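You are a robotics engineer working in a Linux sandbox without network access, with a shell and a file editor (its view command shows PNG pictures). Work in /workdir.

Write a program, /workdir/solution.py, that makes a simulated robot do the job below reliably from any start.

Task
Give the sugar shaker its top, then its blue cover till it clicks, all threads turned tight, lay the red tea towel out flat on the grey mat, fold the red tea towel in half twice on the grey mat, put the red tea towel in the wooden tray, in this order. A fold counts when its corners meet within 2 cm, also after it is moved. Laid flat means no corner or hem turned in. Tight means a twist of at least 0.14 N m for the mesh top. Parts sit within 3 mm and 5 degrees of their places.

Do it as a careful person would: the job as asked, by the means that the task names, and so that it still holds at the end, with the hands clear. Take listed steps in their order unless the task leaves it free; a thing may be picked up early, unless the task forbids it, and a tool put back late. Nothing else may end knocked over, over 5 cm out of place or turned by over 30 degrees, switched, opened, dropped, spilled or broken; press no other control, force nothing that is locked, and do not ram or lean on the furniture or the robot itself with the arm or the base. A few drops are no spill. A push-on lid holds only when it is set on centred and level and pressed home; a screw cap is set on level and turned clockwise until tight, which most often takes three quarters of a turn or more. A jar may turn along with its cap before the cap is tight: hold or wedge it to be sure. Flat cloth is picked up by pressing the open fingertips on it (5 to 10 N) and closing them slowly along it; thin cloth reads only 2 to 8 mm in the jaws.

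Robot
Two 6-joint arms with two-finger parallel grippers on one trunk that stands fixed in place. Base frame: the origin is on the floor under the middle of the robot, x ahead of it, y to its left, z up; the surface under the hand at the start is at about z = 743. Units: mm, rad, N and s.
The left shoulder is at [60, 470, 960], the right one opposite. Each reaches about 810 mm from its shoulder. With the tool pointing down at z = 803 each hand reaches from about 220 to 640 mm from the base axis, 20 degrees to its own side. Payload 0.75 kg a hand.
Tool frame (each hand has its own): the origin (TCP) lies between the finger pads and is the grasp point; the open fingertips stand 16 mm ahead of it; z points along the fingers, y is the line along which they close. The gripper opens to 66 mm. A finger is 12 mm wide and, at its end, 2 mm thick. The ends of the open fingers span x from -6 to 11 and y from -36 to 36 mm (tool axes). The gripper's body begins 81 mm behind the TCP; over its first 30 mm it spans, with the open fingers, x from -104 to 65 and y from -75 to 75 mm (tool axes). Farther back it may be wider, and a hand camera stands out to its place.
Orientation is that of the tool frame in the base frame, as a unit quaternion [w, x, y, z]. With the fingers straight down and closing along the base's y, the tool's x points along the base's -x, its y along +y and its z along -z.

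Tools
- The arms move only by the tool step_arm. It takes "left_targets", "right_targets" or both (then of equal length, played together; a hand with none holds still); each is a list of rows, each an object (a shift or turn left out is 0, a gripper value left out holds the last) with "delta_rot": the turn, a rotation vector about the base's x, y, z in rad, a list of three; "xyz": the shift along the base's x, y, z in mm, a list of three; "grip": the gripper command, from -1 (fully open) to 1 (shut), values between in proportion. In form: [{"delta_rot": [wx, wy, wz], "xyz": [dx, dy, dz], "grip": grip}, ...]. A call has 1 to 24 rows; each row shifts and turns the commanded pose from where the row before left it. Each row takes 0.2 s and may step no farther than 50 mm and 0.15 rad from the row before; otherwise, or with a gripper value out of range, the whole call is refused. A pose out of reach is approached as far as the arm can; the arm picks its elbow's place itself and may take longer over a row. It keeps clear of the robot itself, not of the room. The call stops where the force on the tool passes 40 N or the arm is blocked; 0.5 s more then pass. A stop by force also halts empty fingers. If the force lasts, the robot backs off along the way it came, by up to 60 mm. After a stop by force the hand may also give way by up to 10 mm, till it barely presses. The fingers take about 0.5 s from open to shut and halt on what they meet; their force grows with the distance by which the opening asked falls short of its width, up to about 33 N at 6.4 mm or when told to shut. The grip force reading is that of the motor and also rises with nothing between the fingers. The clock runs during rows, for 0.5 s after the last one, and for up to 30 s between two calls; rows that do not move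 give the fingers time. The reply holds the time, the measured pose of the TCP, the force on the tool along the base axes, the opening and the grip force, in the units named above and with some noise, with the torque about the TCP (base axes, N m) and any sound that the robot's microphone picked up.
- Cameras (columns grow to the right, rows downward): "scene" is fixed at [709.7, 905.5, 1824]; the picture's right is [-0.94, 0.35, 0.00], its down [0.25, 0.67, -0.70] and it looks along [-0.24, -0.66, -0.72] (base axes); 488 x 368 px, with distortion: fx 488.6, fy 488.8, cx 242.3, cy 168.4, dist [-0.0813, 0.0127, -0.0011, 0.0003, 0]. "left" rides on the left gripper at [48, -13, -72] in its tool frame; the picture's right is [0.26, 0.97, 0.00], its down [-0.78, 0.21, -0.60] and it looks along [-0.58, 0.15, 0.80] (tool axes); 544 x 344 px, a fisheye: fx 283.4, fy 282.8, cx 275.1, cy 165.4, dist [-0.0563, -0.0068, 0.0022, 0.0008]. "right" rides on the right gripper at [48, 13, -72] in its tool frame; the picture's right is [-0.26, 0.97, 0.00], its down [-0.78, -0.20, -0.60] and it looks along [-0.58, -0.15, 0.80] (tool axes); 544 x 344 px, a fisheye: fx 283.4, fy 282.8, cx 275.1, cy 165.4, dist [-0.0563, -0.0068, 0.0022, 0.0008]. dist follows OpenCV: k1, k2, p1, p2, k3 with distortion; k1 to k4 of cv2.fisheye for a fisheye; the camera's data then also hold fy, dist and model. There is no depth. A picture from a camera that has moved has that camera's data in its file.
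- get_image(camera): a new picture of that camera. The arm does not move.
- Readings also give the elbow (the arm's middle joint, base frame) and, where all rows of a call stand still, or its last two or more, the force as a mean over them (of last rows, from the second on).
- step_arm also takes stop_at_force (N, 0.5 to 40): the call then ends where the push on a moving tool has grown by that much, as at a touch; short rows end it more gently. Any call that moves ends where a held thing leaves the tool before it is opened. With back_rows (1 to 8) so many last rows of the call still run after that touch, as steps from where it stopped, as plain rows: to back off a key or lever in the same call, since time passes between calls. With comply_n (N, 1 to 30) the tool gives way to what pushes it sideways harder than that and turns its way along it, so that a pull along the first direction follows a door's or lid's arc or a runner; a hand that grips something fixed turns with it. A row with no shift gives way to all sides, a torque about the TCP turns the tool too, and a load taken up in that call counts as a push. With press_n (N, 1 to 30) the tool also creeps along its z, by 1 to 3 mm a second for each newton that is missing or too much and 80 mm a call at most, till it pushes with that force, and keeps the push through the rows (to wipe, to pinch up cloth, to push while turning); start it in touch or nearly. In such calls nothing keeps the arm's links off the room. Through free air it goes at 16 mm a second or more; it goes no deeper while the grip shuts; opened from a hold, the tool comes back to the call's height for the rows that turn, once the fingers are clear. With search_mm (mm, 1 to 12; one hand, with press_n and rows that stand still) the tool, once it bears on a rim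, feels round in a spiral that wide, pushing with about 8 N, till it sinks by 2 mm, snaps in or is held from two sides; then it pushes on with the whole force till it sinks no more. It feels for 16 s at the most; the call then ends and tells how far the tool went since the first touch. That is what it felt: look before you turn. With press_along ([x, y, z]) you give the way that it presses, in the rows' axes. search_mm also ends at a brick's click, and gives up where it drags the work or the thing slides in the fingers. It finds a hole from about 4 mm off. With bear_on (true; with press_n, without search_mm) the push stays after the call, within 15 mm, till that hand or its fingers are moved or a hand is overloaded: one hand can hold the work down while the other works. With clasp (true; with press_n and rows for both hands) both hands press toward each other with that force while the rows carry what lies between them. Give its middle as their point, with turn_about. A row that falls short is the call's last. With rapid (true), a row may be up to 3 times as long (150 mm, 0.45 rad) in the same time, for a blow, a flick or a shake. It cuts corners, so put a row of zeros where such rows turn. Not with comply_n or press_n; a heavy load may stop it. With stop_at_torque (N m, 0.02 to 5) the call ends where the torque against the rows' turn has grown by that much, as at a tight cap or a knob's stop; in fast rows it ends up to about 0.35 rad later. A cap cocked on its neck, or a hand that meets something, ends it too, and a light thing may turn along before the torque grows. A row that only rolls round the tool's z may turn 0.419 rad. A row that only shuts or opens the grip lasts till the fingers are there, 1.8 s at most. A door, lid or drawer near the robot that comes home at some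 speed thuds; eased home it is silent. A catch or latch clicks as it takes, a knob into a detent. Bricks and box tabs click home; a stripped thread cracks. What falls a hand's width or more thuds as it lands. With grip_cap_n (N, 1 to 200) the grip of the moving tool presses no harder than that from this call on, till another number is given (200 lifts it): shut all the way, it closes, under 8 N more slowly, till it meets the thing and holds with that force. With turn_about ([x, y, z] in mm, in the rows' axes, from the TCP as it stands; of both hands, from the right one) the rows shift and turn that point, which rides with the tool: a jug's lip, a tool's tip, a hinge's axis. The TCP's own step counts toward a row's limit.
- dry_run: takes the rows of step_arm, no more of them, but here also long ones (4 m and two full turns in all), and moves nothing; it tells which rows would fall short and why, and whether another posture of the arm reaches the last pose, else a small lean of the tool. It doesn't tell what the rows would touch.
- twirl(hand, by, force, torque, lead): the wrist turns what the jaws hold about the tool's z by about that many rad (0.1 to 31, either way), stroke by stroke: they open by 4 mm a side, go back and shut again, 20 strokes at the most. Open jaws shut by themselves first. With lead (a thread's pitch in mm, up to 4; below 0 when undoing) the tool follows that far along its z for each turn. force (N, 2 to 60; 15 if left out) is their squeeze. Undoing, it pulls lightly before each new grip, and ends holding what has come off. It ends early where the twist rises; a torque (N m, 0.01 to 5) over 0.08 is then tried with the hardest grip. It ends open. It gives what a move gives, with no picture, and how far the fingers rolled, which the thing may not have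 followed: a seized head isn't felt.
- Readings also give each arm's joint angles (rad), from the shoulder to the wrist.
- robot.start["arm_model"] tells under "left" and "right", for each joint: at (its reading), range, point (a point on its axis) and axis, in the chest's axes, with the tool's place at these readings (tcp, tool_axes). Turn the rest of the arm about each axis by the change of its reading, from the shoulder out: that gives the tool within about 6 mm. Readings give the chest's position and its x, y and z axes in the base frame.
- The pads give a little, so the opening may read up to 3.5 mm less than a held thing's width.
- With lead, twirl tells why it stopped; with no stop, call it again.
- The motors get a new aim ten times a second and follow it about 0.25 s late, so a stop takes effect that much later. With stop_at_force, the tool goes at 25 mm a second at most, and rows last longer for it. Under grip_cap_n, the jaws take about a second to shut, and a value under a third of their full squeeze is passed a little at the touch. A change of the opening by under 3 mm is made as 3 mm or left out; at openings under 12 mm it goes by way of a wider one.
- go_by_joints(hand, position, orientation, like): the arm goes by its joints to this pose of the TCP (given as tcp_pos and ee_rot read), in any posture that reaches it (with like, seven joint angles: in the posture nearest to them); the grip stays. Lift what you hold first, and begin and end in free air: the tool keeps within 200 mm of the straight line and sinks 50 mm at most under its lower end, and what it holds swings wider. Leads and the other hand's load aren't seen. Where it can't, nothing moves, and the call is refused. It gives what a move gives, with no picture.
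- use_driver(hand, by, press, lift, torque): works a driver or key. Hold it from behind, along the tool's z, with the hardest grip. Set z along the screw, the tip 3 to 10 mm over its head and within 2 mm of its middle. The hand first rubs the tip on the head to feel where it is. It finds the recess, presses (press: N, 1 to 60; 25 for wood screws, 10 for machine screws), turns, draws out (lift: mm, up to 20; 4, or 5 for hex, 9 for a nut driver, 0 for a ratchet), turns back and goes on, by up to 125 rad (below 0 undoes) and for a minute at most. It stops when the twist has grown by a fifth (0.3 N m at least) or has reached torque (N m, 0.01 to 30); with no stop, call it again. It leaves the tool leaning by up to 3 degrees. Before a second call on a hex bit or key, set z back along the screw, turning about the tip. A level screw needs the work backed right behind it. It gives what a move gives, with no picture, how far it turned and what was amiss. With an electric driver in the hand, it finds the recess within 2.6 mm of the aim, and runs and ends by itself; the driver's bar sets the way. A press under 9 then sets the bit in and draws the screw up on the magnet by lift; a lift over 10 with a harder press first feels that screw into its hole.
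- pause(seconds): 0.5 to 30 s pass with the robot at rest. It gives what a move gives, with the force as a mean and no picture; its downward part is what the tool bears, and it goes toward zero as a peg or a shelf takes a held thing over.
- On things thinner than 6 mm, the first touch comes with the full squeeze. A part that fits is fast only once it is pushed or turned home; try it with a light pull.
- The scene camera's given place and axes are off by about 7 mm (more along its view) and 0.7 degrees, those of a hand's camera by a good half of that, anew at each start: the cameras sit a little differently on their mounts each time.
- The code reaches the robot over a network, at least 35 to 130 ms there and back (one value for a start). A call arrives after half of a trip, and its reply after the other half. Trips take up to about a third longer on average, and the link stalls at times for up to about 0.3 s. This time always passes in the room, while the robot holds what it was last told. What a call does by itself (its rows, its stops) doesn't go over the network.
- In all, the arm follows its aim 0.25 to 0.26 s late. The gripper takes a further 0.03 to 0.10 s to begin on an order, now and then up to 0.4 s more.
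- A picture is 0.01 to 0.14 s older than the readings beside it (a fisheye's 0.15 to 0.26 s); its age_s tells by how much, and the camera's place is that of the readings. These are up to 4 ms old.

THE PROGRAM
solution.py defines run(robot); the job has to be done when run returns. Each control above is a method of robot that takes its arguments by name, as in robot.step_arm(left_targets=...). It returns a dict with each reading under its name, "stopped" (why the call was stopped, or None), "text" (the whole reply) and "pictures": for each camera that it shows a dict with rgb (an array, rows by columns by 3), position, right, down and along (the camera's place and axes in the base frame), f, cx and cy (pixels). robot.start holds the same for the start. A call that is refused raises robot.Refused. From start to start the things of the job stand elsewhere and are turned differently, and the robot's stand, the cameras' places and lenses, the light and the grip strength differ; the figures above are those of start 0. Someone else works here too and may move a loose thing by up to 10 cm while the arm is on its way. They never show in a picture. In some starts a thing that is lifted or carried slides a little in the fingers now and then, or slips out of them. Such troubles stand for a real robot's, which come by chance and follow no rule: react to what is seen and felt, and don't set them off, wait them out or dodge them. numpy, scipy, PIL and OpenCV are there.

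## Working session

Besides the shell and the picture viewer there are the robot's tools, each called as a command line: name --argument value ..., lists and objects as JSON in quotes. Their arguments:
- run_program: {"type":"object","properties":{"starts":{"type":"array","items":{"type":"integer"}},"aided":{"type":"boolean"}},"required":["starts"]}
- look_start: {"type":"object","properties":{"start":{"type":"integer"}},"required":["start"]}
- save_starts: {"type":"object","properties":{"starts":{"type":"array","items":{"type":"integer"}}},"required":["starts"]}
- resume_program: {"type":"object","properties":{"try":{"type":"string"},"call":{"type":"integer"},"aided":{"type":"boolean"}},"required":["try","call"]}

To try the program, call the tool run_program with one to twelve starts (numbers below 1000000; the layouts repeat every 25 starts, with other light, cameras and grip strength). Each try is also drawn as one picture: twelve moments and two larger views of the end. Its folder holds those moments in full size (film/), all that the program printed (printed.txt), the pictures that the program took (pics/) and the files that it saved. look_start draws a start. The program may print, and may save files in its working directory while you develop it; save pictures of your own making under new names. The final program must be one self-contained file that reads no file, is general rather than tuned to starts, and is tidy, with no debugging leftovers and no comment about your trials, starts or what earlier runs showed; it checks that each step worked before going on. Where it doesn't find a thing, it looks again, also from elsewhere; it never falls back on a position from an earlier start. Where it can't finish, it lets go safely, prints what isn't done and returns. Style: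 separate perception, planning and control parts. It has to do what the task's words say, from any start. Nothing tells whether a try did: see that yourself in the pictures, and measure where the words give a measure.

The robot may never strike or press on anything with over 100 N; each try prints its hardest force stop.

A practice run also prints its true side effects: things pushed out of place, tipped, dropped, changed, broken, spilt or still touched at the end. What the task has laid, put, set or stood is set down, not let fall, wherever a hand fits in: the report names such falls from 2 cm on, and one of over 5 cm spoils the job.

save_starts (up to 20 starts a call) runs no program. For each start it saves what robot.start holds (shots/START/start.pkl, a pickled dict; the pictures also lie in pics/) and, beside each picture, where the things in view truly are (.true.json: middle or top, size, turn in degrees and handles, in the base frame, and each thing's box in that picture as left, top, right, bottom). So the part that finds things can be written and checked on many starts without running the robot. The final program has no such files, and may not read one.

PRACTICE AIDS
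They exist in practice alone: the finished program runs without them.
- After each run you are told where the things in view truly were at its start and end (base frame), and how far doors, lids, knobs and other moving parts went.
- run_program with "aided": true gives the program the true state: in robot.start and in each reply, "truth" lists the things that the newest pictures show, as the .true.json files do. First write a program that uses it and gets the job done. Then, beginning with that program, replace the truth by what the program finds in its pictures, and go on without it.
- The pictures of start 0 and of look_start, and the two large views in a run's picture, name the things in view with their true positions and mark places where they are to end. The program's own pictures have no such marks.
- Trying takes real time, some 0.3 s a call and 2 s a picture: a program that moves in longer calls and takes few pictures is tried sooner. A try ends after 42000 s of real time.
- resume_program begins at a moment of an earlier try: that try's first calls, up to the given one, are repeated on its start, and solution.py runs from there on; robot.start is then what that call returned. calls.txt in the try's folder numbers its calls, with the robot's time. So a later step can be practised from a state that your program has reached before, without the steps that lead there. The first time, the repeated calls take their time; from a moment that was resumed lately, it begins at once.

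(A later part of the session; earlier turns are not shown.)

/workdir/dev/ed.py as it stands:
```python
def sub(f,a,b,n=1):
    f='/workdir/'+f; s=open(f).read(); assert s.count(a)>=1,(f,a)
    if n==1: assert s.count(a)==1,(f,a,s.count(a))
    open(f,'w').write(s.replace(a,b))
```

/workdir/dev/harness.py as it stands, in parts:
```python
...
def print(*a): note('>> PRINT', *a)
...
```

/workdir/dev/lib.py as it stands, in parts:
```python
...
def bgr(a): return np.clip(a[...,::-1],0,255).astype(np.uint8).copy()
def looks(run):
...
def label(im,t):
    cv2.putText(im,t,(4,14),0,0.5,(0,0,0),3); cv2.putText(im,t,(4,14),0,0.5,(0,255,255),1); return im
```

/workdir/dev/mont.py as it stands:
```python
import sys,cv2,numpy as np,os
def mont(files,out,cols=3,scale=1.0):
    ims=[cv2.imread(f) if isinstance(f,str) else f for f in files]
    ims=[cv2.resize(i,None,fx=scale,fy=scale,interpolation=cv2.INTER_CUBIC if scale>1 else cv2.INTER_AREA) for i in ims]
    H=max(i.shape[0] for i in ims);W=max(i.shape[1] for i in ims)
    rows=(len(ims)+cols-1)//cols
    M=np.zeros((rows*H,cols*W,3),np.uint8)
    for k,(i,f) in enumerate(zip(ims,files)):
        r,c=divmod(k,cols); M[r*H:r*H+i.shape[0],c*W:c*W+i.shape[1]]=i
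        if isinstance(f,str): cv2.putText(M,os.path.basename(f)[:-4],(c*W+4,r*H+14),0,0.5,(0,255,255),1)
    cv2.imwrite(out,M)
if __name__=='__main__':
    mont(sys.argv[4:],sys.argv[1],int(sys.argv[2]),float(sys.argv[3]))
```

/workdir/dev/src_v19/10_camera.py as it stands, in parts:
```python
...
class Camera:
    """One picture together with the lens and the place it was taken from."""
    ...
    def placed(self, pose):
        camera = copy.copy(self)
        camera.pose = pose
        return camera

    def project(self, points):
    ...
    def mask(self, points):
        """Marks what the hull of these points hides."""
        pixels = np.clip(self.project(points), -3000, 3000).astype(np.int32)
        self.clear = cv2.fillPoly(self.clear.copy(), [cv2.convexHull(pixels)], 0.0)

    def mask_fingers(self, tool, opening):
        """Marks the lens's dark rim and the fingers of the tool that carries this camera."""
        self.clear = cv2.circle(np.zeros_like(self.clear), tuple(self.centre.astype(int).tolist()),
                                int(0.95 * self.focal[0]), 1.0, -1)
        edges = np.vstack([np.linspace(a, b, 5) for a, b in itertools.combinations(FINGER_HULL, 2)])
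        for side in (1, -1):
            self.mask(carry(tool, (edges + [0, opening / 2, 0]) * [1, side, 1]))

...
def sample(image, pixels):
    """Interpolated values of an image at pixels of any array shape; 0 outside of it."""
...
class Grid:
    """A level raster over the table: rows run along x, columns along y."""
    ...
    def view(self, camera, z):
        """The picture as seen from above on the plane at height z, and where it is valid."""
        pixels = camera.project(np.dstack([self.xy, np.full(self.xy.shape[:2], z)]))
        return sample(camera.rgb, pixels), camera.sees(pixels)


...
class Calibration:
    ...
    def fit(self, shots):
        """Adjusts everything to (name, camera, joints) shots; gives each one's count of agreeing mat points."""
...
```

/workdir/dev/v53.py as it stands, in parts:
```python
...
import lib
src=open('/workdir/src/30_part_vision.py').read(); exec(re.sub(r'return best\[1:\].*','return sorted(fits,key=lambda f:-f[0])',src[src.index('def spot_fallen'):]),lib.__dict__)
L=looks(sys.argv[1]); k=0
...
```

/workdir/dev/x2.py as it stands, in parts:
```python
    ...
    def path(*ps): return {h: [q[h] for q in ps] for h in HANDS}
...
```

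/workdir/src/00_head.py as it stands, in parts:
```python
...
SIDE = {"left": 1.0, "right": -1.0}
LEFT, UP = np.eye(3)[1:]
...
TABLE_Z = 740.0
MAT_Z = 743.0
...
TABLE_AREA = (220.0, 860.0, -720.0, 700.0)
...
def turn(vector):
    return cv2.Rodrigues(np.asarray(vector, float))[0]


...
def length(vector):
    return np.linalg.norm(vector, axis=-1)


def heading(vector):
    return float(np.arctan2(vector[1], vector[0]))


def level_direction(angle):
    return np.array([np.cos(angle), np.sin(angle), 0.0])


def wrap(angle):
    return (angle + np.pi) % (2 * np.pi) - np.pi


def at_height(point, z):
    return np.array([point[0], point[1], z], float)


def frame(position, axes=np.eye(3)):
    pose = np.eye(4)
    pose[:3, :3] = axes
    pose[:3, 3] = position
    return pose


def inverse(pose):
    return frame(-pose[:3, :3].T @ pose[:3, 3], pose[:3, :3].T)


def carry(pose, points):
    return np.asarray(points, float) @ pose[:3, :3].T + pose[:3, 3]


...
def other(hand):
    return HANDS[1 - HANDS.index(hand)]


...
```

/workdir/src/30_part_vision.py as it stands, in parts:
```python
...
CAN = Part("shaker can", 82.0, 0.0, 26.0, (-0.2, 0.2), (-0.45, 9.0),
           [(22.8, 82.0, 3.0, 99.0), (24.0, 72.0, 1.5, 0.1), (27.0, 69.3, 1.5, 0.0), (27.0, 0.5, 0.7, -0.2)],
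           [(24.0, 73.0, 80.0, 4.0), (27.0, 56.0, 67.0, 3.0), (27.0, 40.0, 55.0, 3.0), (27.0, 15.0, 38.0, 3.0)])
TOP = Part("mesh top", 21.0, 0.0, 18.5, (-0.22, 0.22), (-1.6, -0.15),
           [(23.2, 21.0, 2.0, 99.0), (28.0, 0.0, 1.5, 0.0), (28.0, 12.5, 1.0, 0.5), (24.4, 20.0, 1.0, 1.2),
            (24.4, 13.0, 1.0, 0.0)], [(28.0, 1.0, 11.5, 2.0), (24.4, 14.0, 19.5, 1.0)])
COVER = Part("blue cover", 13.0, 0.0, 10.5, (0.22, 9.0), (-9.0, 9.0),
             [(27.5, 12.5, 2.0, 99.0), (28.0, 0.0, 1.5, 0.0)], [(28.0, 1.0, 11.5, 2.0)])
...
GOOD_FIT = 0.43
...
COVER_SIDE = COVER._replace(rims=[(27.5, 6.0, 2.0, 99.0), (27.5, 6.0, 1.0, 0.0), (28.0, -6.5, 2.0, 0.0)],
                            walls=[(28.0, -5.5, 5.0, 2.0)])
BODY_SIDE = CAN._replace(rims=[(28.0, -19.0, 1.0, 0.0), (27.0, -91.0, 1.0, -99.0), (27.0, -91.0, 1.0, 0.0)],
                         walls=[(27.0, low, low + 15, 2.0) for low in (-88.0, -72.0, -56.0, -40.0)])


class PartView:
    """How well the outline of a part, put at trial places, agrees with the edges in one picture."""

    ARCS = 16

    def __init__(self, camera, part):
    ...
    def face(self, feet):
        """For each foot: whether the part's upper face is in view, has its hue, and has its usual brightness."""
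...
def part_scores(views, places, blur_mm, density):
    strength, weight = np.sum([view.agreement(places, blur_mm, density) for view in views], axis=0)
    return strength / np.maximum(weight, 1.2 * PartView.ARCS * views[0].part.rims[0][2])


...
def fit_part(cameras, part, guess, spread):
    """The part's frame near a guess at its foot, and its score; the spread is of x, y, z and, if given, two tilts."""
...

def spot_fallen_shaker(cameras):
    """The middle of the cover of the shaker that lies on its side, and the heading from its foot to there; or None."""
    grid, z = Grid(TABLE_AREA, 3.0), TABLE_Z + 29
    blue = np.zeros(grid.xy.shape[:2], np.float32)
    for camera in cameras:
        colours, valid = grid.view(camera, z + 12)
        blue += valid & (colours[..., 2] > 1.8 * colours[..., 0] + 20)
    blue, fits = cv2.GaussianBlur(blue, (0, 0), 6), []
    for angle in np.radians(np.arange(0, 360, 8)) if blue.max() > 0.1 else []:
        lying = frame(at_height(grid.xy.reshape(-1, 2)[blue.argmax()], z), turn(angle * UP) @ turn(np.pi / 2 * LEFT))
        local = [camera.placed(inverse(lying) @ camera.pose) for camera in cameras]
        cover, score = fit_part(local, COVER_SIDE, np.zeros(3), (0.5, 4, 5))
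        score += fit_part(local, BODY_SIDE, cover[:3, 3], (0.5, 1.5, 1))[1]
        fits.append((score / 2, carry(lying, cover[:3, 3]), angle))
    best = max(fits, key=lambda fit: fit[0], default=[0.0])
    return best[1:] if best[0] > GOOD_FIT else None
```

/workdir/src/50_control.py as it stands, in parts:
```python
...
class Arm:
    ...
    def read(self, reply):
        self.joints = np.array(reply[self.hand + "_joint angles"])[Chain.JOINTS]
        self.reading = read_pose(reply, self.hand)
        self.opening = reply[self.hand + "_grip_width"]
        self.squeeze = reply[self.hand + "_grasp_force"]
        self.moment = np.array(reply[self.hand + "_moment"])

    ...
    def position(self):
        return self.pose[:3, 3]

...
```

```bash
cd /workdir/dev; head -6 lib.py; cat > bias2.py <<'E'
from lib import *
import glob,re
cases=[]
for d in sorted(glob.glob('../runs/13[2-9]_*')+glob.glob('../runs/14[01]_*')+glob.glob('../runs/12[45]_*')):
    try: L=looks(d[8:])
    except Exception: continue
    for k,l in enumerate(L):
        if l['tag']=='seat_in_hand' and L[k-1]['tag']=='set_on' and L[k-2]['tag']=='set_on' and l['T']:
            h=l['name']; part,base=(COVER,TOP) if h=='left' else (TOP,CAN)
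            cases.append((d[8:],h,L[k-2:k+1]))
pickle.dump(cases,open('/tmp/seton.pkl','wb')); print(len(cases))
E
time python3 bias2.py; cat > bias3.py <<'E'
from lib import *
cases=pickle.load(open('/tmp/seton.pkl','rb'))
np.set_printoptions(precision=1)
res={'left':[], 'right':[]}
for name,h,(a,b,l) in cases:
    if h!=sys.argv[1]: continue
    part,base=(COVER,TOP) if h=='left' else (TOP,CAN)
    tool=l['poses'][h]; seat0=np.array([0.5,0,15.5-part.grip_depth+part.height])
    pose,_=fit_part([l['cam']],part,carry(tool,seat0),(4,4,5,.04,.04)); seat=carry(inverse(tool),pose[:3,3])
    hull=[32*level_direction(an)+z*UP for an in np.arange(0,6.2,.4) for z in (-3,part.height+3)]
    for v in (a,b,l): v['cam'].mask(carry(v['poses'][h],seat)+hull)
    true=np.array(l['T'][part.name]['centre'])-l['T'][base.name]['centre']-[0,0,(part.height-base.height)/2]
    guess=at_height(pose[:3,3]+[2,-2,0],MAT_Z+(72.5 if base is TOP else 0))
    row=[]
    for cams,sp in (([a,b],(4,4,1.5)),([a,b],(4,4,4)),([a,b,l],(4,4,4))):
        p,s=fit_part([c['cam'] for c in cams],base,guess,sp)
        row.append(np.r_[(true-(pose[:3,3]-p[:3,3]))@tool[:3,:3],100*s])
    res[h].append(row); print(name,*row)
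r=np.array(res[sys.argv[1]]); print(r.mean(0),r.std(0),length(r[:,:,:2]).max(0))
E
(python3 bias3.py left > /tmp/l.txt & python3 bias3.py right > /tmp/r.txt; wait); cat /tmp/l.txt; tail -6 /tmp/r.txt
```

```text
import glob,os
_src=''.join(open(f).read() for f in sorted(glob.glob('/workdir/src/[0-8]*.py')))
exec(compile(_src,'lib','exec'))
import pickle,json,time,sys
from mont import mont
np.set_printoptions(precision=2,suppress=True,linewidth=200)
107
124_start304 [ 0.1 -0.5 -2.3 64.3] [ 0.1 -0.5 -2.3 64.3] [ 0.1 -0.5 -2.1 62.9]
124_start305 [ 1.4 -0.9 -3.  64.3] [ 1.4 -0.9 -3.  64.3] [ 1.4 -0.9 -3.  61.3]
124_start307 [ 0.5 -1.5 -2.1 64.2] [ 0.5 -1.5 -2.1 64.2] [ 0.5 -1.5 -2.1 61.6]
124_start308 [ 0.5  0.1 -1.3 65.5] [ 0.5  0.1 -1.3 65.5] [ 0.5  0.1 -1.3 64.5]
124_start326 [ 0.8  0.2 -1.2 66.7] [ 0.8  0.2 -1.2 66.7] [ 0.8  0.2 -1.2 64.3]
124_start338 [ 0.  -0.4 -1.4 60. ] [ 0.  -0.4 -1.4 60. ] [-0.1 -0.3 -1.5 57.3]
125_start350 [ 1.   0.3 -2.3 68.5] [ 1.   0.3 -2.3 68.5] [ 1.   0.3 -2.3 66.4]
125_start351 [ 1.8 -1.5 -5.  61.5] [ 1.8 -1.5 -5.  61.5] [ 1.8 -1.5 -5.  60. ]
125_start352 [ 1.5 -0.2 -1.2 58.5] [ 1.5 -0.2 -1.2 58.5] [ 1.3 -0.3 -1.4 57. ]
125_start353 [ 0.4 -0.6 -1.4 66.3] [ 0.4 -0.6 -1.4 66.3] [ 0.4 -0.3 -1.4 63.8]
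125_start354 [-0.1 -0.3 -0.4 64.1] [-0.2 -0.3 -0.3 64.4] [-0.2 -0.3 -0.3 62.1]
125_start355 [ 2.4 -1.8 -5.  57.6] [ 2.4 -1.9 -5.1 57.9] [ 2.4 -1.8 -5.  55.4]
125_start356 [-0.1 -1.2 -1.6 68.9] [-0.1 -1.2 -1.7 69. ] [-0.1 -1.2 -1.7 67.5]
125_start357 [ 0.5  0.1 -1.  61.6] [ 0.5  0.1 -1.  61.6] [ 0.5  0.1 -0.9 59.1]
125_start358 [ 0.8 -2.1 -2.7 62.8] [ 0.8 -2.1 -2.7 62.8] [ 0.9 -2.2 -2.8 61.4]
125_start359 [ 0.2 -0.7 -1.2 69.6] [ 0.2 -0.7 -1.2 69.6] [ 0.2 -0.7 -1.2 67.3]
125_start363 [ 0.2  0.1 -0.8 60.1] [ 0.2  0.1 -0.8 60.1] [ 0.2  0.1 -0.8 60.1]
132_start1014 [ 0.8 -0.5 -2.2 64.3] [ 0.8 -0.5 -2.2 64.3] [ 0.8 -0.5 -2.2 62.5]
132_start1016 [ 0.2  0.7 -1.4 67.8] [ 0.2  0.7 -1.4 67.8] [ 0.2  0.7 -1.4 65.9]
137_start400 [ 1.   0.8 -0.4 68.1] [ 1.   0.8 -0.4 68.1] [ 1.   0.8 -0.4 68.1]
137_start401 [ 0.8 -0.7 -1.5 63.3] [ 0.9 -0.6 -1.9 62.2] [ 0.8 -0.7 -1.5 60.8]
137_start402 [ 2.  -1.5 -4.4 63.8] [ 2.  -1.5 -4.6 64. ] [ 2.  -1.5 -4.6 61.1]
137_start404 [ 0.5 -0.3 -0.3 65.6] [ 0.5 -0.3 -0.3 65.6] [ 0.5 -0.3 -0.3 63.9]
137_start405 [-0.1 -0.3 -0.8 64.1] [-0.1 -0.3 -0.8 64.1] [-0.1 -0.3 -0.8 61.3]
137_start406 [-0.1  0.8 -0.9 66.1] [-0.1  0.8 -0.9 66.1] [-0.1  0.8 -1.1 63.9]
137_start407 [-0.8  0.4  0.2 59.6] [-0.8  0.4  0.2 59.6] [-0.8  0.4  0.2 57.3]
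137_start408 [ 1.  -0.3 -1.7 67.9] [ 1.  -0.3 -1.6 67.9] [ 1.  -0.3 -1.6 66. ]
137_start409 [-0.  -0.4 -1.1 65.6] [-0.  -0.4 -1.1 65.6] [-0.1 -0.5 -1.4 62.6]
137_start410 [ 1.2 -0.7 -1.4 64. ] [ 1.2 -0.7 -1.4 64. ] [ 1.  -0.8 -1.4 61.7]
137_start411 [ 0.5 -0.3 -2.3 62.4] [ 0.5 -0.3 -2.3 62.4] [ 0.5 -0.3 -2.3 60.7]
138_start412 [ 1.1 -1.2 -2.4 70.7] [ 1.1 -1.2 -2.4 70.7] [ 1.1 -1.2 -2.4 67.5]
138_start413 [ 1.   0.4 -1.4 58.4] [ 1.   0.4 -1.4 58.4] [ 0.8  0.6 -1.4 55.9]
138_start414 [ 0.6  0.9 -1.8 66.7] [ 0.6  0.9 -1.8 66.7] [ 0.4  1.  -1.8 62.2]
138_start414 [ 1.1  0.6 -1.1 63.2] [ 1.1  0.6 -1.1 63.2] [ 1.2  0.4 -1.1 62.4]
138_start415 [ 1.2  0.4 -1.4 67.1] [ 1.2  0.4 -1.4 67.1] [ 1.   0.3 -1.4 64.2]
138_start416 [ 0.2  0.1 -1.4 65.5] [ 0.2  0.1 -1.4 65.5] [ 0.2  0.1 -1.6 62.6]
138_start417 [ 1.1 -0.2 -2.  59.9] [ 1.1 -0.2 -2.  59.9] [ 0.8 -0.1 -1.8 57.5]
138_start417 [ 1.   0.2 -2.8 64.9] [ 1.   0.2 -2.8 64.9] [ 0.9  0.5 -2.2 61.4]
138_start418 [ 1.9 -1.3 -4.  60. ] [ 1.9 -1.3 -4.  60. ] [ 1.7 -1.4 -4.2 60. ]
138_start419 [-0.2 -0.5 -0.9 68.9] [-0.2 -0.5 -0.9 68.9] [-0.3 -0.1 -0.6 66.5]
138_start420 [ 0.2  0.7 -0.8 66.2] [ 0.2  0.7 -0.8 66.2] [ 0.2  0.7 -0.8 63.4]
138_start420 [ 0.   0.4 -1.  63.6] [-0.1  0.5 -1.2 63.4] [ 0.   0.4 -1.  61. ]
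138_start421 [ 0.2 -1.7 -1.9 61.6] [ 0.2 -1.7 -1.9 61.6] [ 0.3 -1.6 -2.1 58.9]
138_start422 [ 0.1 -0.3 -0.7 62.7] [ 0.1 -0.3 -0.7 62.7] [ 0.1 -0.2 -0.6 60.5]
138_start423 [ 0.9 -0.1  0.1 64.1] [ 0.9 -0.1  0.1 64.1] [ 0.9 -0.1 -0.1 61.8]
138_start423 [ 0.7 -0.6 -1.7 64.1] [ 0.7 -0.6 -2.1 65.1] [ 0.7 -0.6 -2.1 65.1]
139_start427 [ 1.4 -0.4 -3.6 64. ] [ 1.4 -0.4 -3.8 64.1] [ 1.4 -0.4 -3.8 62.3]
139_start427 [ 0.2  0.9 -2.5 63. ] [ 0.4  0.8 -2.9 63.6] [ 0.4  0.8 -2.9 62.4]
139_start442 [ 1.3 -1.3 -3.5 62.3] [ 1.3 -1.3 -3.5 62.3] [ 1.5 -1.2 -3.7 59.9]
139_start442 [ 0.6 -0.  -1.7 61.5] [ 0.6 -0.  -1.7 61.5] [ 0.5  0.1 -1.6 59.1]
139_start445 [ 1.4 -1.5 -3.8 66.4] [ 1.4 -1.5 -4.  66.5] [ 1.4 -1.5 -4.  64.3]
139_start445 [-0.2  0.8 -2.2 64.5] [-0.2  0.8 -2.2 64.5] [-0.2  0.8 -2.2 63.2]
139_start447 [ 0.4  0.2 -2.2 65.1] [ 0.4  0.2 -2.2 65.1] [ 0.4  0.2 -2.2 63.4]
139_start447 [ 1.2 -2.2 -3.6 65.7] [ 1.2 -2.2 -3.6 65.7] [ 1.4 -2.1 -3.8 63.1]
141_start1016 [ 0.2 -0.7 -3.7 64.9] [ 0.2 -0.7 -3.7 64.9] [ 0.2 -0.7 -3.7 63.5]
[[ 0.7 -0.4 -1.9 64.2]
 [ 0.7 -0.3 -1.9 64.2]
 [ 0.6 -0.3 -1.9 62.2]] [[0.6 0.8 1.2 2.9]
 [0.6 0.8 1.2 2.9]
 [0.6 0.8 1.2 2.9]] [3.  3.1 3. ]
141_start1016 [ 1.6  0.6 -0.8 72.6] [ 1.6  0.6 -0.8 72.6] [ 1.4  0.7 -0.7 71.4]
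[[ 0.5  0.2 -0.5 69.6]
 [ 0.5  0.1 -0.6 69.5]
 [ 0.5  0.1 -0.6 69.3]] [[0.6 0.9 0.7 2.2]
 [0.6 0.8 0.8 2.4]
 [0.6 0.9 0.8 2.4]] [2.3 2.3 2.3]
real	0m14.988s
user	0m10.822s
sys	0m3.642s
```

```bash
cd /workdir/dev; cat > bias4.py <<'E'
from lib import *
np.set_printoptions(precision=2)
cases=[c for c in pickle.load(open('/tmp/seton.pkl','rb')) if c[1]=='left'][int(sys.argv[1])::2]
R=[]
variants=[(COVER,(2,2,3,.04,.04)),(COVER,(2,2,3)),
 (COVER._replace(rims=[(27.0,12.5,2.0,99.0),(27.6,0.0,1.5,0.0)],walls=[(27.6,1.0,11.5,2.0)]),(2,2,3,.04,.04)),
 (COVER._replace(rims=[(26.6,13.0,2.0,99.0),(28,0.0,1.5,0.0)]),(2,2,3,.04,.04)),
 (COVER._replace(rims=[(27.3,12.5,1.0,99.0),(27.8,0.0,3.0,0.0)]),(2,2,3,.04,.04))]
ims=[]
for name,h,(a,b,l) in cases:
    part,base=COVER,TOP
    tool=l['poses'][h]; seat=np.array([0.5,0,15.5-part.grip_depth+part.height])
    hull=[32*level_direction(an)+z*UP for an in np.arange(0,6.2,.4) for z in (-3,part.height+3)]
    for v in (a,b): v['cam'].mask(carry(v['poses'][h],seat)+hull)
    true=np.array(l['T'][part.name]['centre'])-l['T'][base.name]['centre']-[0,0,(part.height-base.height)/2]
    p,s=fit_part([a['cam'],b['cam']],base,at_height(carry(tool,seat),MAT_Z+72.5),(3,3,1.5))
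    row=[]
    for m,sp in variants:
        pose,sc=fit_part([l['cam']],m,carry(tool,seat),sp)
        row.append(np.r_[(true-(pose[:3,3]-p[:3,3]))@tool[:3,:3],sc,np.arccos(pose[2,2])])
        if m is COVER and len(sp)==5 and row[-1][2]<-3.4:
            im=cv2.resize(bgr(l['cam'].rgb),None,fx=3,fy=3,interpolation=cv2.INTER_CUBIC)
            for r,z,_,_ in m.rims:
                for q in l['cam'].project(carry(pose,[r*level_direction(t)+z*UP for t in np.arange(0,6.28,.15)])): cv2.circle(im,tuple((q*3+1).astype(int).tolist()),1,(0,0,255),-1)
            ims.append(label(im[120:700,520:1120].copy(),name))
    row.append(np.r_[(true-(carry(tool,seat)-p[:3,3]))@tool[:3,:3],0,0])
    R.append(row)
pickle.dump((R,ims),open(f'/tmp/b{sys.argv[1]}.pkl','wb'))
E
(python3 bias4.py 0 & python3 bias4.py 1; wait); python3 -c "
from lib import *
a,b=[pickle.load(open(f'/tmp/b{i}.pkl','rb')) for i in (0,1)]
r=np.array(a[0]+b[0]); print(r.mean(0));print(r.std(0));print(length(r[:,:,:2]).max(0)); mont((a[1]+b[1])[:6],'/workdir/view/a.png',3,0.9)"
```

```text
[[ 0.52 -0.22 -1.65  0.64  0.04]
 [-0.05 -0.16 -0.83  0.62  0.  ]
 [-0.09 -0.02 -0.59  0.65  0.05]
 [ 0.01  0.03 -0.82  0.62  0.07]
 [ 0.37 -0.09 -1.26  0.84  0.05]
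 [-0.66 -0.02 -1.22  0.    0.  ]]
[[0.63 0.68 1.03 0.03 0.02]
 [0.71 0.83 1.13 0.03 0.  ]
 [0.59 0.71 0.96 0.03 0.02]
 [0.8  0.68 1.2  0.03 0.03]
 [0.79 0.42 0.68 0.03 0.02]
 [0.97 0.54 1.19 0.   0.  ]]
[2.61 2.75 2.34 2.6  3.45 3.45]
```

View /workdir/view/a.png

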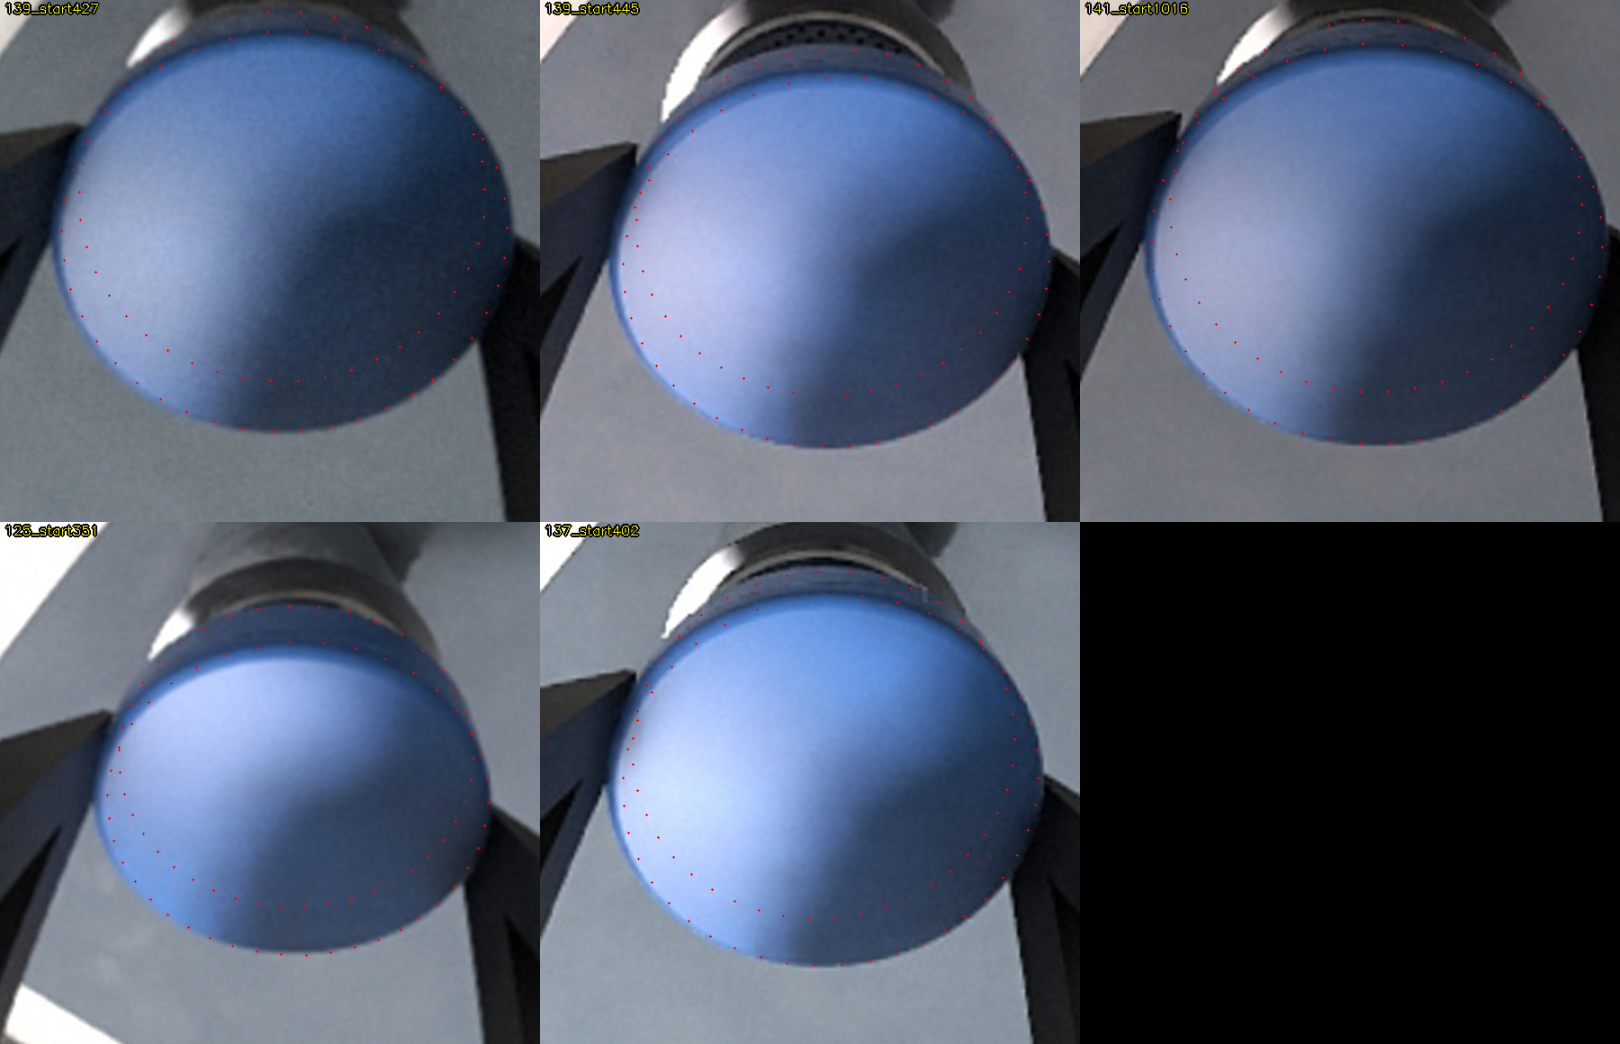

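```bash
cd /workdir/dev; python3 - <<'E'
s=open('bias4.py').read()
a=s.index('variants=');b=s.index('ims=[]')
s=s[:a]+'''variants=[(COVER._replace(name=n),(2,2,3,.04,.04)) for n in 'abcd']
_i=PartView.__init__
def init(self,camera,part):
    _i(self,camera,part)
    if part.name=='b': self.shade=(self.blueness*np.exp(self.brightness)*2).astype(np.float32)
    if part.name=='c': self.shade=(self.blueness+0.5*self.brightness).astype(np.float32)
    if part.name=='d': self.shade=(self.blueness*np.exp(1.5*self.brightness)*3).astype(np.float32)
PartView.__init__=init
'''+s[b:]
open('bias5.py','w').write(s)
E
(python3 bias5.py 0 & python3 bias5.py 1; wait); python3 -c "
from lib import *
a,b=[pickle.load(open(f'/tmp/b{i}.pkl','rb')) for i in (0,1)]
r=np.array(a[0]+b[0]); print(r.mean(0));print(r.std(0));print(length(r[:,:,:2]).max(0), r[:,:,3].min(0), r[:,:,4].max(0))"
```

```text
[[ 0.52 -0.22 -1.65  0.64  0.04]
 [ 0.53 -0.35 -1.26  0.58  0.03]
 [ 0.87 -0.18 -1.7   0.53  0.04]
 [ 0.71 -0.55 -1.14  0.51  0.03]
 [-0.66 -0.02 -1.22  0.    0.  ]]
[[0.63 0.68 1.03 0.03 0.02]
 [0.47 0.5  0.69 0.04 0.02]
 [0.56 0.5  0.83 0.04 0.02]
 [0.58 0.46 0.91 0.05 0.01]
 [0.97 0.54 1.19 0.   0.  ]]
[2.61 1.58 2.24 2.06 3.45] [0.56 0.51 0.47 0.44 0.  ] [0.08 0.08 0.09 0.06 0.  ]
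```

```bash
cd /workdir/dev; grep -l "did not open" ../runs/*/log.txt ../runs/*/printed.txt | sed 's/..\/runs\///' | tr '\n' ' '; echo; cat > tw.py <<'E'
from lib import *
import re
rows=[]
for d in sorted(glob.glob('../runs/131_*')+glob.glob('../runs/142_*')):
    fs=sorted([(int(os.path.basename(f).split('_')[0]),os.path.basename(f)[:-4].split('_')[1],f) for f in glob.glob(d+'/pics/*.png')])
    for i,(n,c,f) in enumerate(fs):
        # the diagonal's scene picture: follows two sightings of one hand, then a hand picture 4 calls later
        if c=='scene' and i>6 and i+6<len(fs) and fs[i+1][0]==n+4 and fs[i-1][1]==fs[i-2][1]==fs[i-3][1]==fs[i-4][1]:
            catcher=fs[i-1][1]; free=fs[i+1][1]
            j=json.load(open(fs[i-1][2][:-3]+'json')); az=np.degrees(heading(j['along']))
            share=(-SIDE[catcher]*az-80)/40
            nxt=[k for k in range(i+2,i+6) if fs[k][1]=='left' and fs[k+1][1]=='right' and fs[k+1][0]==fs[k][0]+1]
            if not nxt: continue
            k=nxt[0]; keeper=other(free)
            im=cv2.imread(fs[k+(keeper=='right')][2])
            if keeper=='right': im=im[:,::-1].copy()
            rows.append((keeper==catcher,share,label(cv2.resize(im[:,:400],None,fx=.5,fy=.5,interpolation=cv2.INTER_AREA),f"{d[-2:]}:{n} {keeper[0]} {'C' if keeper==catcher else 'H'} {share:.1f}")))
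rows.sort(key=lambda r:r[:2]); print(len(rows))
mont([r[2] for r in rows],'/workdir/view/a.png',10,1.0)
E
python3 tw.py
```

```text
076_start203/log.txt 076_start204/log.txt 076_start209/log.txt 084_start216/log.txt 084_start220/log.txt 084_start238/log.txt 085_start228/log.txt 085_start229/log.txt 086_start236/log.txt 086_start245/log.txt 086_start250/log.txt 100_start253/log.txt 108_start264/log.txt 108_start265/log.txt 108_start270/log.txt 108_start313/log.txt 114_start275/log.txt 114_start280/log.txt 114_start282/log.txt 125_start357/log.txt 125_start363/log.txt 070_start1000/printed.txt 131_start1014/printed.txt 131_start1018/printed.txt 142_start1028/printed.txt 142_start1030/printed.txt 142_start1036/printed.txt 
89
```

View /workdir/view/a.png

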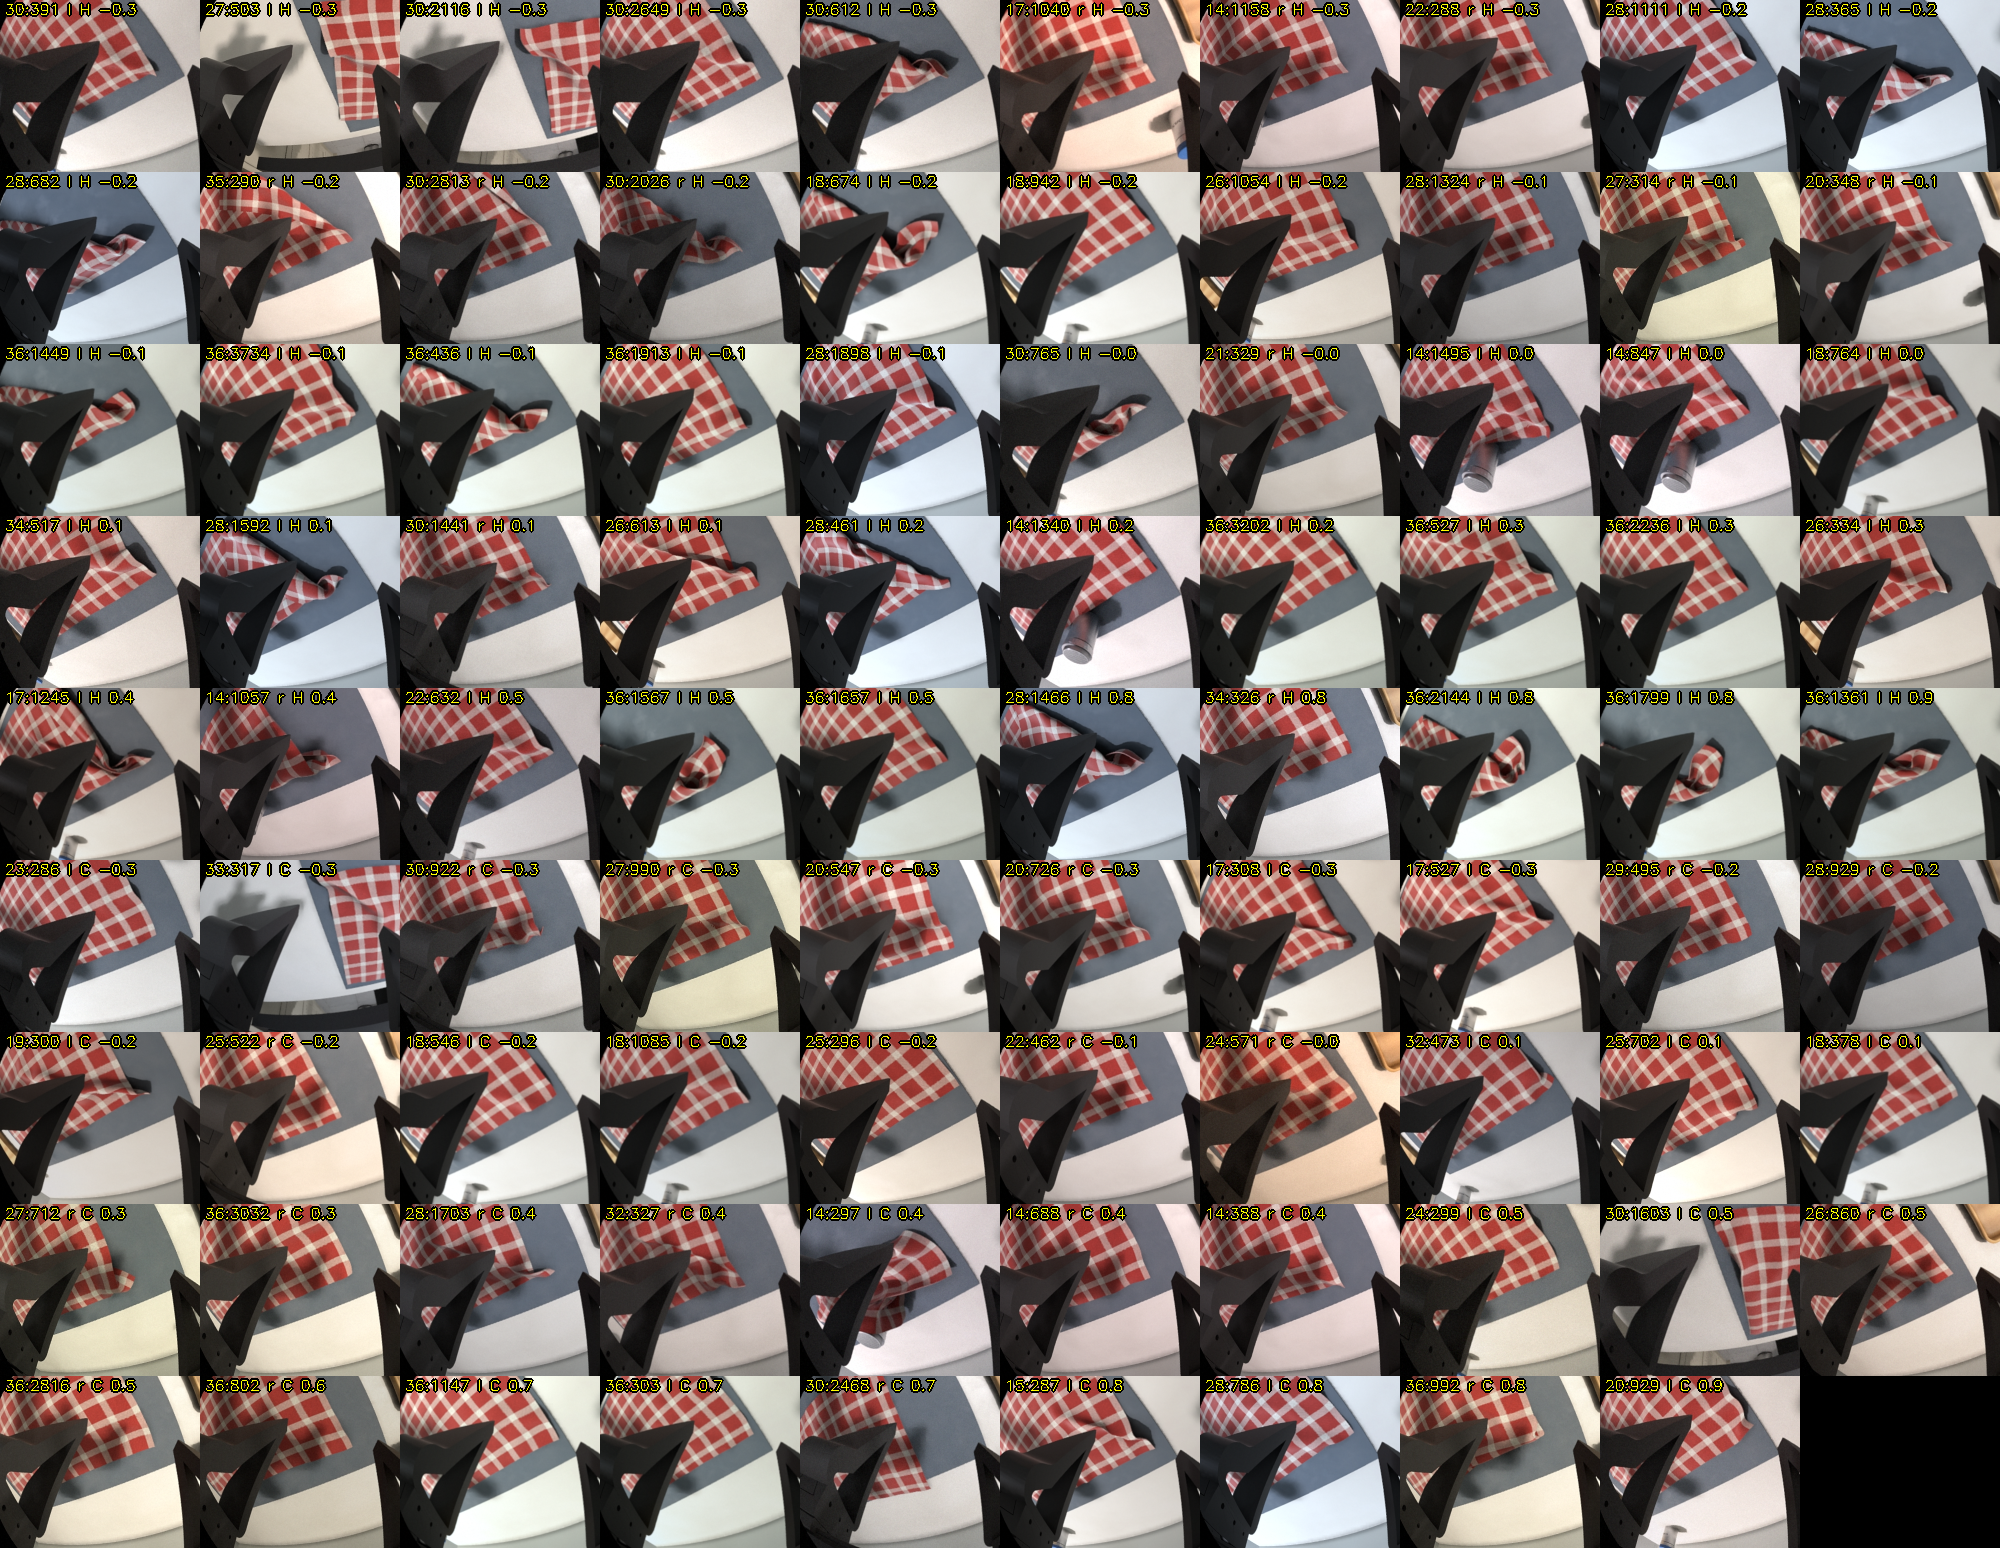

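```bash
cd /workdir/dev; cat > tw2.py <<'E'
import glob,os
for d in sorted(glob.glob('../runs/131_*')+glob.glob('../runs/142_*')):
    fs=sorted([(int(os.path.basename(f).split('_')[0]),os.path.basename(f)[:-4].split('_')[1]) for f in glob.glob(d+'/pics/*.png')])
    s='';last=0
    for i,(n,c) in enumerate(fs[:-4]):
        if n<200: continue
        if c=='scene' and fs[i+1][0]==n+4 and fs[i-1][1]==fs[i-2][1]==fs[i-3][1]==fs[i-4][1]: s+=f' |{n}D'
        if c=='left' and [x[0]-n for x in fs[i:i+4]]==[0,1,3,4]: s+='s' if n-last<13 else ('o' if n-last<21 else 'L'); last=n
    print(d[8:],open(d+'/calls.txt').read().split('\n')[-2].split()[1],s)
E
python3 tw2.py
```

```text
131_start1014 2866.7  |297DL |388DLLoooLLo |688DL |847DL |1057DL |1158DLo |1340DL |1495DLLoLoLLLoo
131_start1015 587.5  |287DLo
131_start1016 113.9 
131_start1017 2445.5  |308DLLoL |527DLoLooLLoooooLoLoooLoLoo |1040DLo |1196D |1245DLLLoLoLL
131_start1018 1884.3  |378DLo |546DL |674DL |764DLo |942DL |1085DLo
131_start1019 649.0  |300DLLo
131_start1020 1615.5  |287D |318D |348DLo |547DLo |726DLo |902D |929DLo
131_start1021 616.0  |329DLo
131_start1022 1167.5  |288DLL |462DLo |632DLo
131_start1023 517.7  |286DL
131_start1024 1026.1  |299DL |571D
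131_start1025 1249.1  |296DL |522DL |702DLo
142_start1026 1829.5  |305D |334DLo |501D |529D |557D |585D |613DLoooo |860DLLo |1054DLo
142_start1027 1699.1  |314DLo |503DLLo |712DLLoLoLLL |990DL
142_start1028 3521.8  |312D |365DL |461DLLLLo |682DL |786DLo |929DLL |1111DLo |1297D |1324DLo |1466DL |1592DL |1703DLLo |1898DLoo
142_start1029 876.9  |401D |435D |463D |495DL
142_start1030 5097.6  |336D |391DLL |551D |612DL |765DL |858D |895D |922DLLoooLLooLoLLooLooLooLoo |1441DLoo |1603DLoLoLo |2026DL |2116DLoo |2468DLooooL |2649DLLo |2813DLLooo
142_start1031 346.8 
142_start1032 1007.9  |288D |327DLo |473DLoLoLo
142_start1033 608.1  |317DLo
142_start1034 958.4  |326DLL |517DLL
142_start1035 587.6  |290DL
142_start1036 6565.0  |303DL |436DL |527DLLo |775D |802DL |965D |992DLL |1147DL |1361DL |1449DL |1540D |1567DL |1657DLL |1799DL |1913DLLo |2117D |2144DL |2236DLooLoLLLoLoLLoooooLooooL |2756D |2787D |2816DLL |3005D |3032DLoLo |3202DLoooooLooLoLoLooooLLoooL |3707D |3734DLLo
142_start1037 3572.1 
```

```bash
cd /workdir; python3 - <<'E'
import sys; sys.path.insert(0,'dev')
from ed import sub
sub('src/30_part_vision.py','''                         walls=[(27.0, low, low + 15, 2.0) for low in (-88.0, -72.0, -56.0, -40.0)])
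''','''                         walls=[(27.0, low, low + 15, 2.0) for low in (-88.0, -72.0, -56.0, -40.0)])

# The can's barrel as it shows from the side, about its middle, and the same with the bare neck or the top at one end.
BARREL = CAN._replace(height=0.0, rims=[(27.0, -34.5, 1.5, 0.0), (27.0, 34.5, 1.0, 0.0)],
                      walls=[(27.0, low, low + 15, 3.0) for low in (-32.0, -16.0, 0.0, 16.0)])
BARREL_ENDS = [BARREL._replace(rims=BARREL.rims + [(23.5, end, 1.5, 0.0)],
                               walls=BARREL.walls + [(24.0, end - 8, end - 1, 3.0)]) for end in (47.0, 58.0)]
''')
s=open('src/30_part_vision.py').read()
s=s[:s.index('def spot_fallen_shaker')]+'''def laid_over(cameras, point, angle):
    """The frame of a round part that lies at a point with its axis along a heading, and the cameras in that frame."""
    lying = frame(at_height(point, TABLE_Z + 29), turn(angle * UP) @ turn(np.pi / 2 * LEFT))
    return lying, [camera.placed(inverse(lying) @ camera.pose) for camera in cameras]


def best_of(fits):
    """What follows the score in the fit with the highest one, or None if that is too low."""
    best = max(fits, key=lambda fit: fit[0], default=[0.0])
    return best[1:] if best[0] > GOOD_FIT else None


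def spot_fallen_shaker(cameras):
    """Where to grip the covered shaker that lies on its side, and the heading from its foot to there; or None."""
    grid = Grid(TABLE_AREA, 3.0)
    blue = np.zeros(grid.xy.shape[:2], np.float32)
    for camera in cameras:
        colours, valid = grid.view(camera, TABLE_Z + 41)
        blue += valid & (colours[..., 2] > 1.8 * colours[..., 0] + 20)
    blue, fits = cv2.GaussianBlur(blue, (0, 0), 6), []
    for angle in np.radians(np.arange(0, 360, 8)) if blue.max() > 0.1 else []:
        lying, local = laid_over(cameras, grid.xy.reshape(-1, 2)[blue.argmax()], angle)
        cover, score = fit_part(local, COVER_SIDE, np.zeros(3), (0.5, 4, 5))
        score += fit_part(local, BODY_SIDE, cover[:3, 3], (0.5, 1.5, 1))[1]
        fits.append((score / 2, carry(lying @ cover, -38 * UP), angle))
    return best_of(fits)


def spot_fallen_can(cameras, target):
    """The same for the can without its cover, near a target."""
    raster, trials, fits = np.mgrid[:1, -170:170:4.0, -170:170:4.0].reshape(3, -1).T, [], []
    for angle in np.radians(np.arange(0, 180, 10)):
        lying, local = laid_over(cameras, target, angle)
        views = [PartView(camera, BARREL) for camera in local]
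        scores = part_scores(views, raster, 2.0, 2) * np.any([view.face(raster)[1] for view in views], axis=0)
        trials.append((scores.max(), carry(lying, raster[scores.argmax()]), angle))
    for _, middle, axis in sorted(trials, key=lambda trial: trial[0])[-2:]:
        for part, angle in itertools.product(BARREL_ENDS, axis + np.radians([-4, 0, 4, 176, 180, 184])):
            lying, local = laid_over(cameras, middle, angle)
            barrel, score = fit_part(local, part, np.zeros(3), (0.5, 2, 5))
            fits.append((score, carry(lying @ barrel, 18 * UP), angle))
    return best_of(fits)
'''
open('src/30_part_vision.py','w').write(s)
E
cd dev; cat > fc.py <<'E'
from lib import *
import lib
def bo(fits):
    f=sorted(fits,key=lambda f:-f[0]); b=f[0]
    opp=[g[0] for g in f if abs(wrap(g[2]-b[2]))>2.5]
    return round(b[0],2),b[1].round(),round(np.degrees(wrap(b[2]))),'opp',round(opp[0],2)
lib.best_of=bo
def cam(n):
    f=f'../runs/142_start1031/pics/{n:03d}_right'
    j=json.load(open(f+'.json')); j['rgb']=cv2.imread(f+'.png')[...,::-1]; c=Camera(j)
    seat=frame([48,13,-72],Rotation.from_matrix(np.array([[-0.26,0.97,0],[-0.78,-0.2,-0.6],[-0.58,-0.15,0.8]]).T).as_matrix())
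    c.mask_fingers(c.pose@inverse(seat),66); return c
if sys.argv[1]=='a':
  for n in (91,93,103,96):
    t=time.time(); print(n,spot_fallen_can([cam(n)],np.array([470.,-170,740])),round(time.time()-t),flush=True)
else:
  for run in sys.argv[2:]:
    L=looks(run); F=[l for l in L if l['tag']=='find_part' and l['name']!='scene']
    for a,b in list(zip(F[::2],F[1::2]))[:3]:
        c=a['cam']; t=c.position+c.pose[:3,2]*(c.position[2]-740)/-c.pose[2,2]*0.6
        print(run,t.round(),spot_fallen_can([a['cam'],b['cam']],t),[np.round(a['T'][n]['centre'][:2]) for n in ('shaker can','mesh top')],flush=True)
E
(python3 fc.py a & python3 fc.py b 138_start412; wait)
```

```text
91 (np.float64(0.52), array([ 480., -303.,  769.]), -174, 'opp', np.float64(0.48)) 3
93 (np.float64(0.67), array([ 401., -167.,  769.]), -126, 'opp', np.float64(0.45)) 3
138_start412 [ 643. -409.  848.] (np.float64(0.42), array([ 587., -267.,  769.]), 10, 'opp', np.float64(0.39)) [array([ 699., -238.]), array([ 630., -412.])]
103 (np.float64(0.46), array([ 517., -325.,  769.]), -174, 'opp', np.float64(0.38)) 3
96 (np.float64(0.44), array([ 578., -249.,  769.]), 96, 'opp', np.float64(0.4)) 3
138_start412 [ 662. -172.  849.] (np.float64(0.33), array([ 609., -377.,  769.]), -56, 'opp', np.float64(0.27)) [array([ 699., -238.]), array([ 630., -412.])]
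138_start412 [ 664. -232.  851.] (np.float64(0.37), array([ 577., -389.,  769.]), 174, 'opp', np.float64(0.32)) [array([321.,   2.]), array([ 630., -412.])]
```

```bash
cd /workdir/dev; cat > fc2.py <<'E'
exec(open('fc.py').read().split("if sys.argv")[0])
ims=[]
for n in (91,93,103,108):
    c=cam(n); im=bgr(c.rgb)
    for w in (3.0,1.5):
      B=BARREL._replace(walls=[x[:3]+(w,) for x in BARREL.walls])
      raster=np.mgrid[:1,-50:50:4.0,-50:50:4.0].reshape(3,-1).T; T=[]
      for angle in np.radians(np.arange(30,90,10)):
        lying,local=laid_over([c],[405,-170],angle); v=[PartView(k,B) for k in local]
        s=part_scores(v,raster,2.0,2); i=s.argmax(); T.append((s[i].round(2),carry(lying,raster[i]).round(),angle.round(2),v[0].face(raster[i:i+1]).ravel()))
      b=max(T,key=lambda t:t[0]); p=c.project(b[1]); print(n,w,b,sample(v[0].blueness,p[None]))
    lying,_=laid_over([c],b[1],b[2])
    for z in (-34.5,34.5):
        for q in c.project(carry(lying,[27*level_direction(t)+z*UP for t in np.arange(0,6.28,.3)])): cv2.circle(im,tuple(q.astype(int).tolist()),1,(0,0,255),-1)
    ims.append(im)
mont(ims,'/workdir/view/a.png',2,1.4)
E
python3 fc2.py
```

```text
91 3.0 (np.float64(0.59), array([ 409., -150.,  769.]), np.float64(0.87), array([ True,  True, False])) [0.1]
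91 1.5 (np.float64(0.53), array([ 410., -167.,  769.]), np.float64(0.87), array([ True,  True, False])) [0.02]
93 3.0 (np.float64(0.75), array([ 412., -152.,  769.]), np.float64(0.87), array([ True,  True, False])) [0.03]
93 1.5 (np.float64(0.46), array([ 412., -152.,  769.]), np.float64(0.87), array([ True,  True, False])) [0.03]
103 3.0 (np.float64(0.48), array([ 419., -206.,  769.]), np.float64(0.87), array([ True,  True, False])) [0.12]
103 1.5 (np.float64(0.31), array([ 419., -206.,  769.]), np.float64(0.87), array([ True,  True, False])) [0.12]
108 3.0 (np.float64(0.56), array([ 380., -178.,  769.]), np.float64(0.87), array([ True,  True, False])) [0.06]
108 1.5 (np.float64(0.39), array([ 390., -191.,  769.]), np.float64(0.87), array([ True,  True, False])) [0.07]
```

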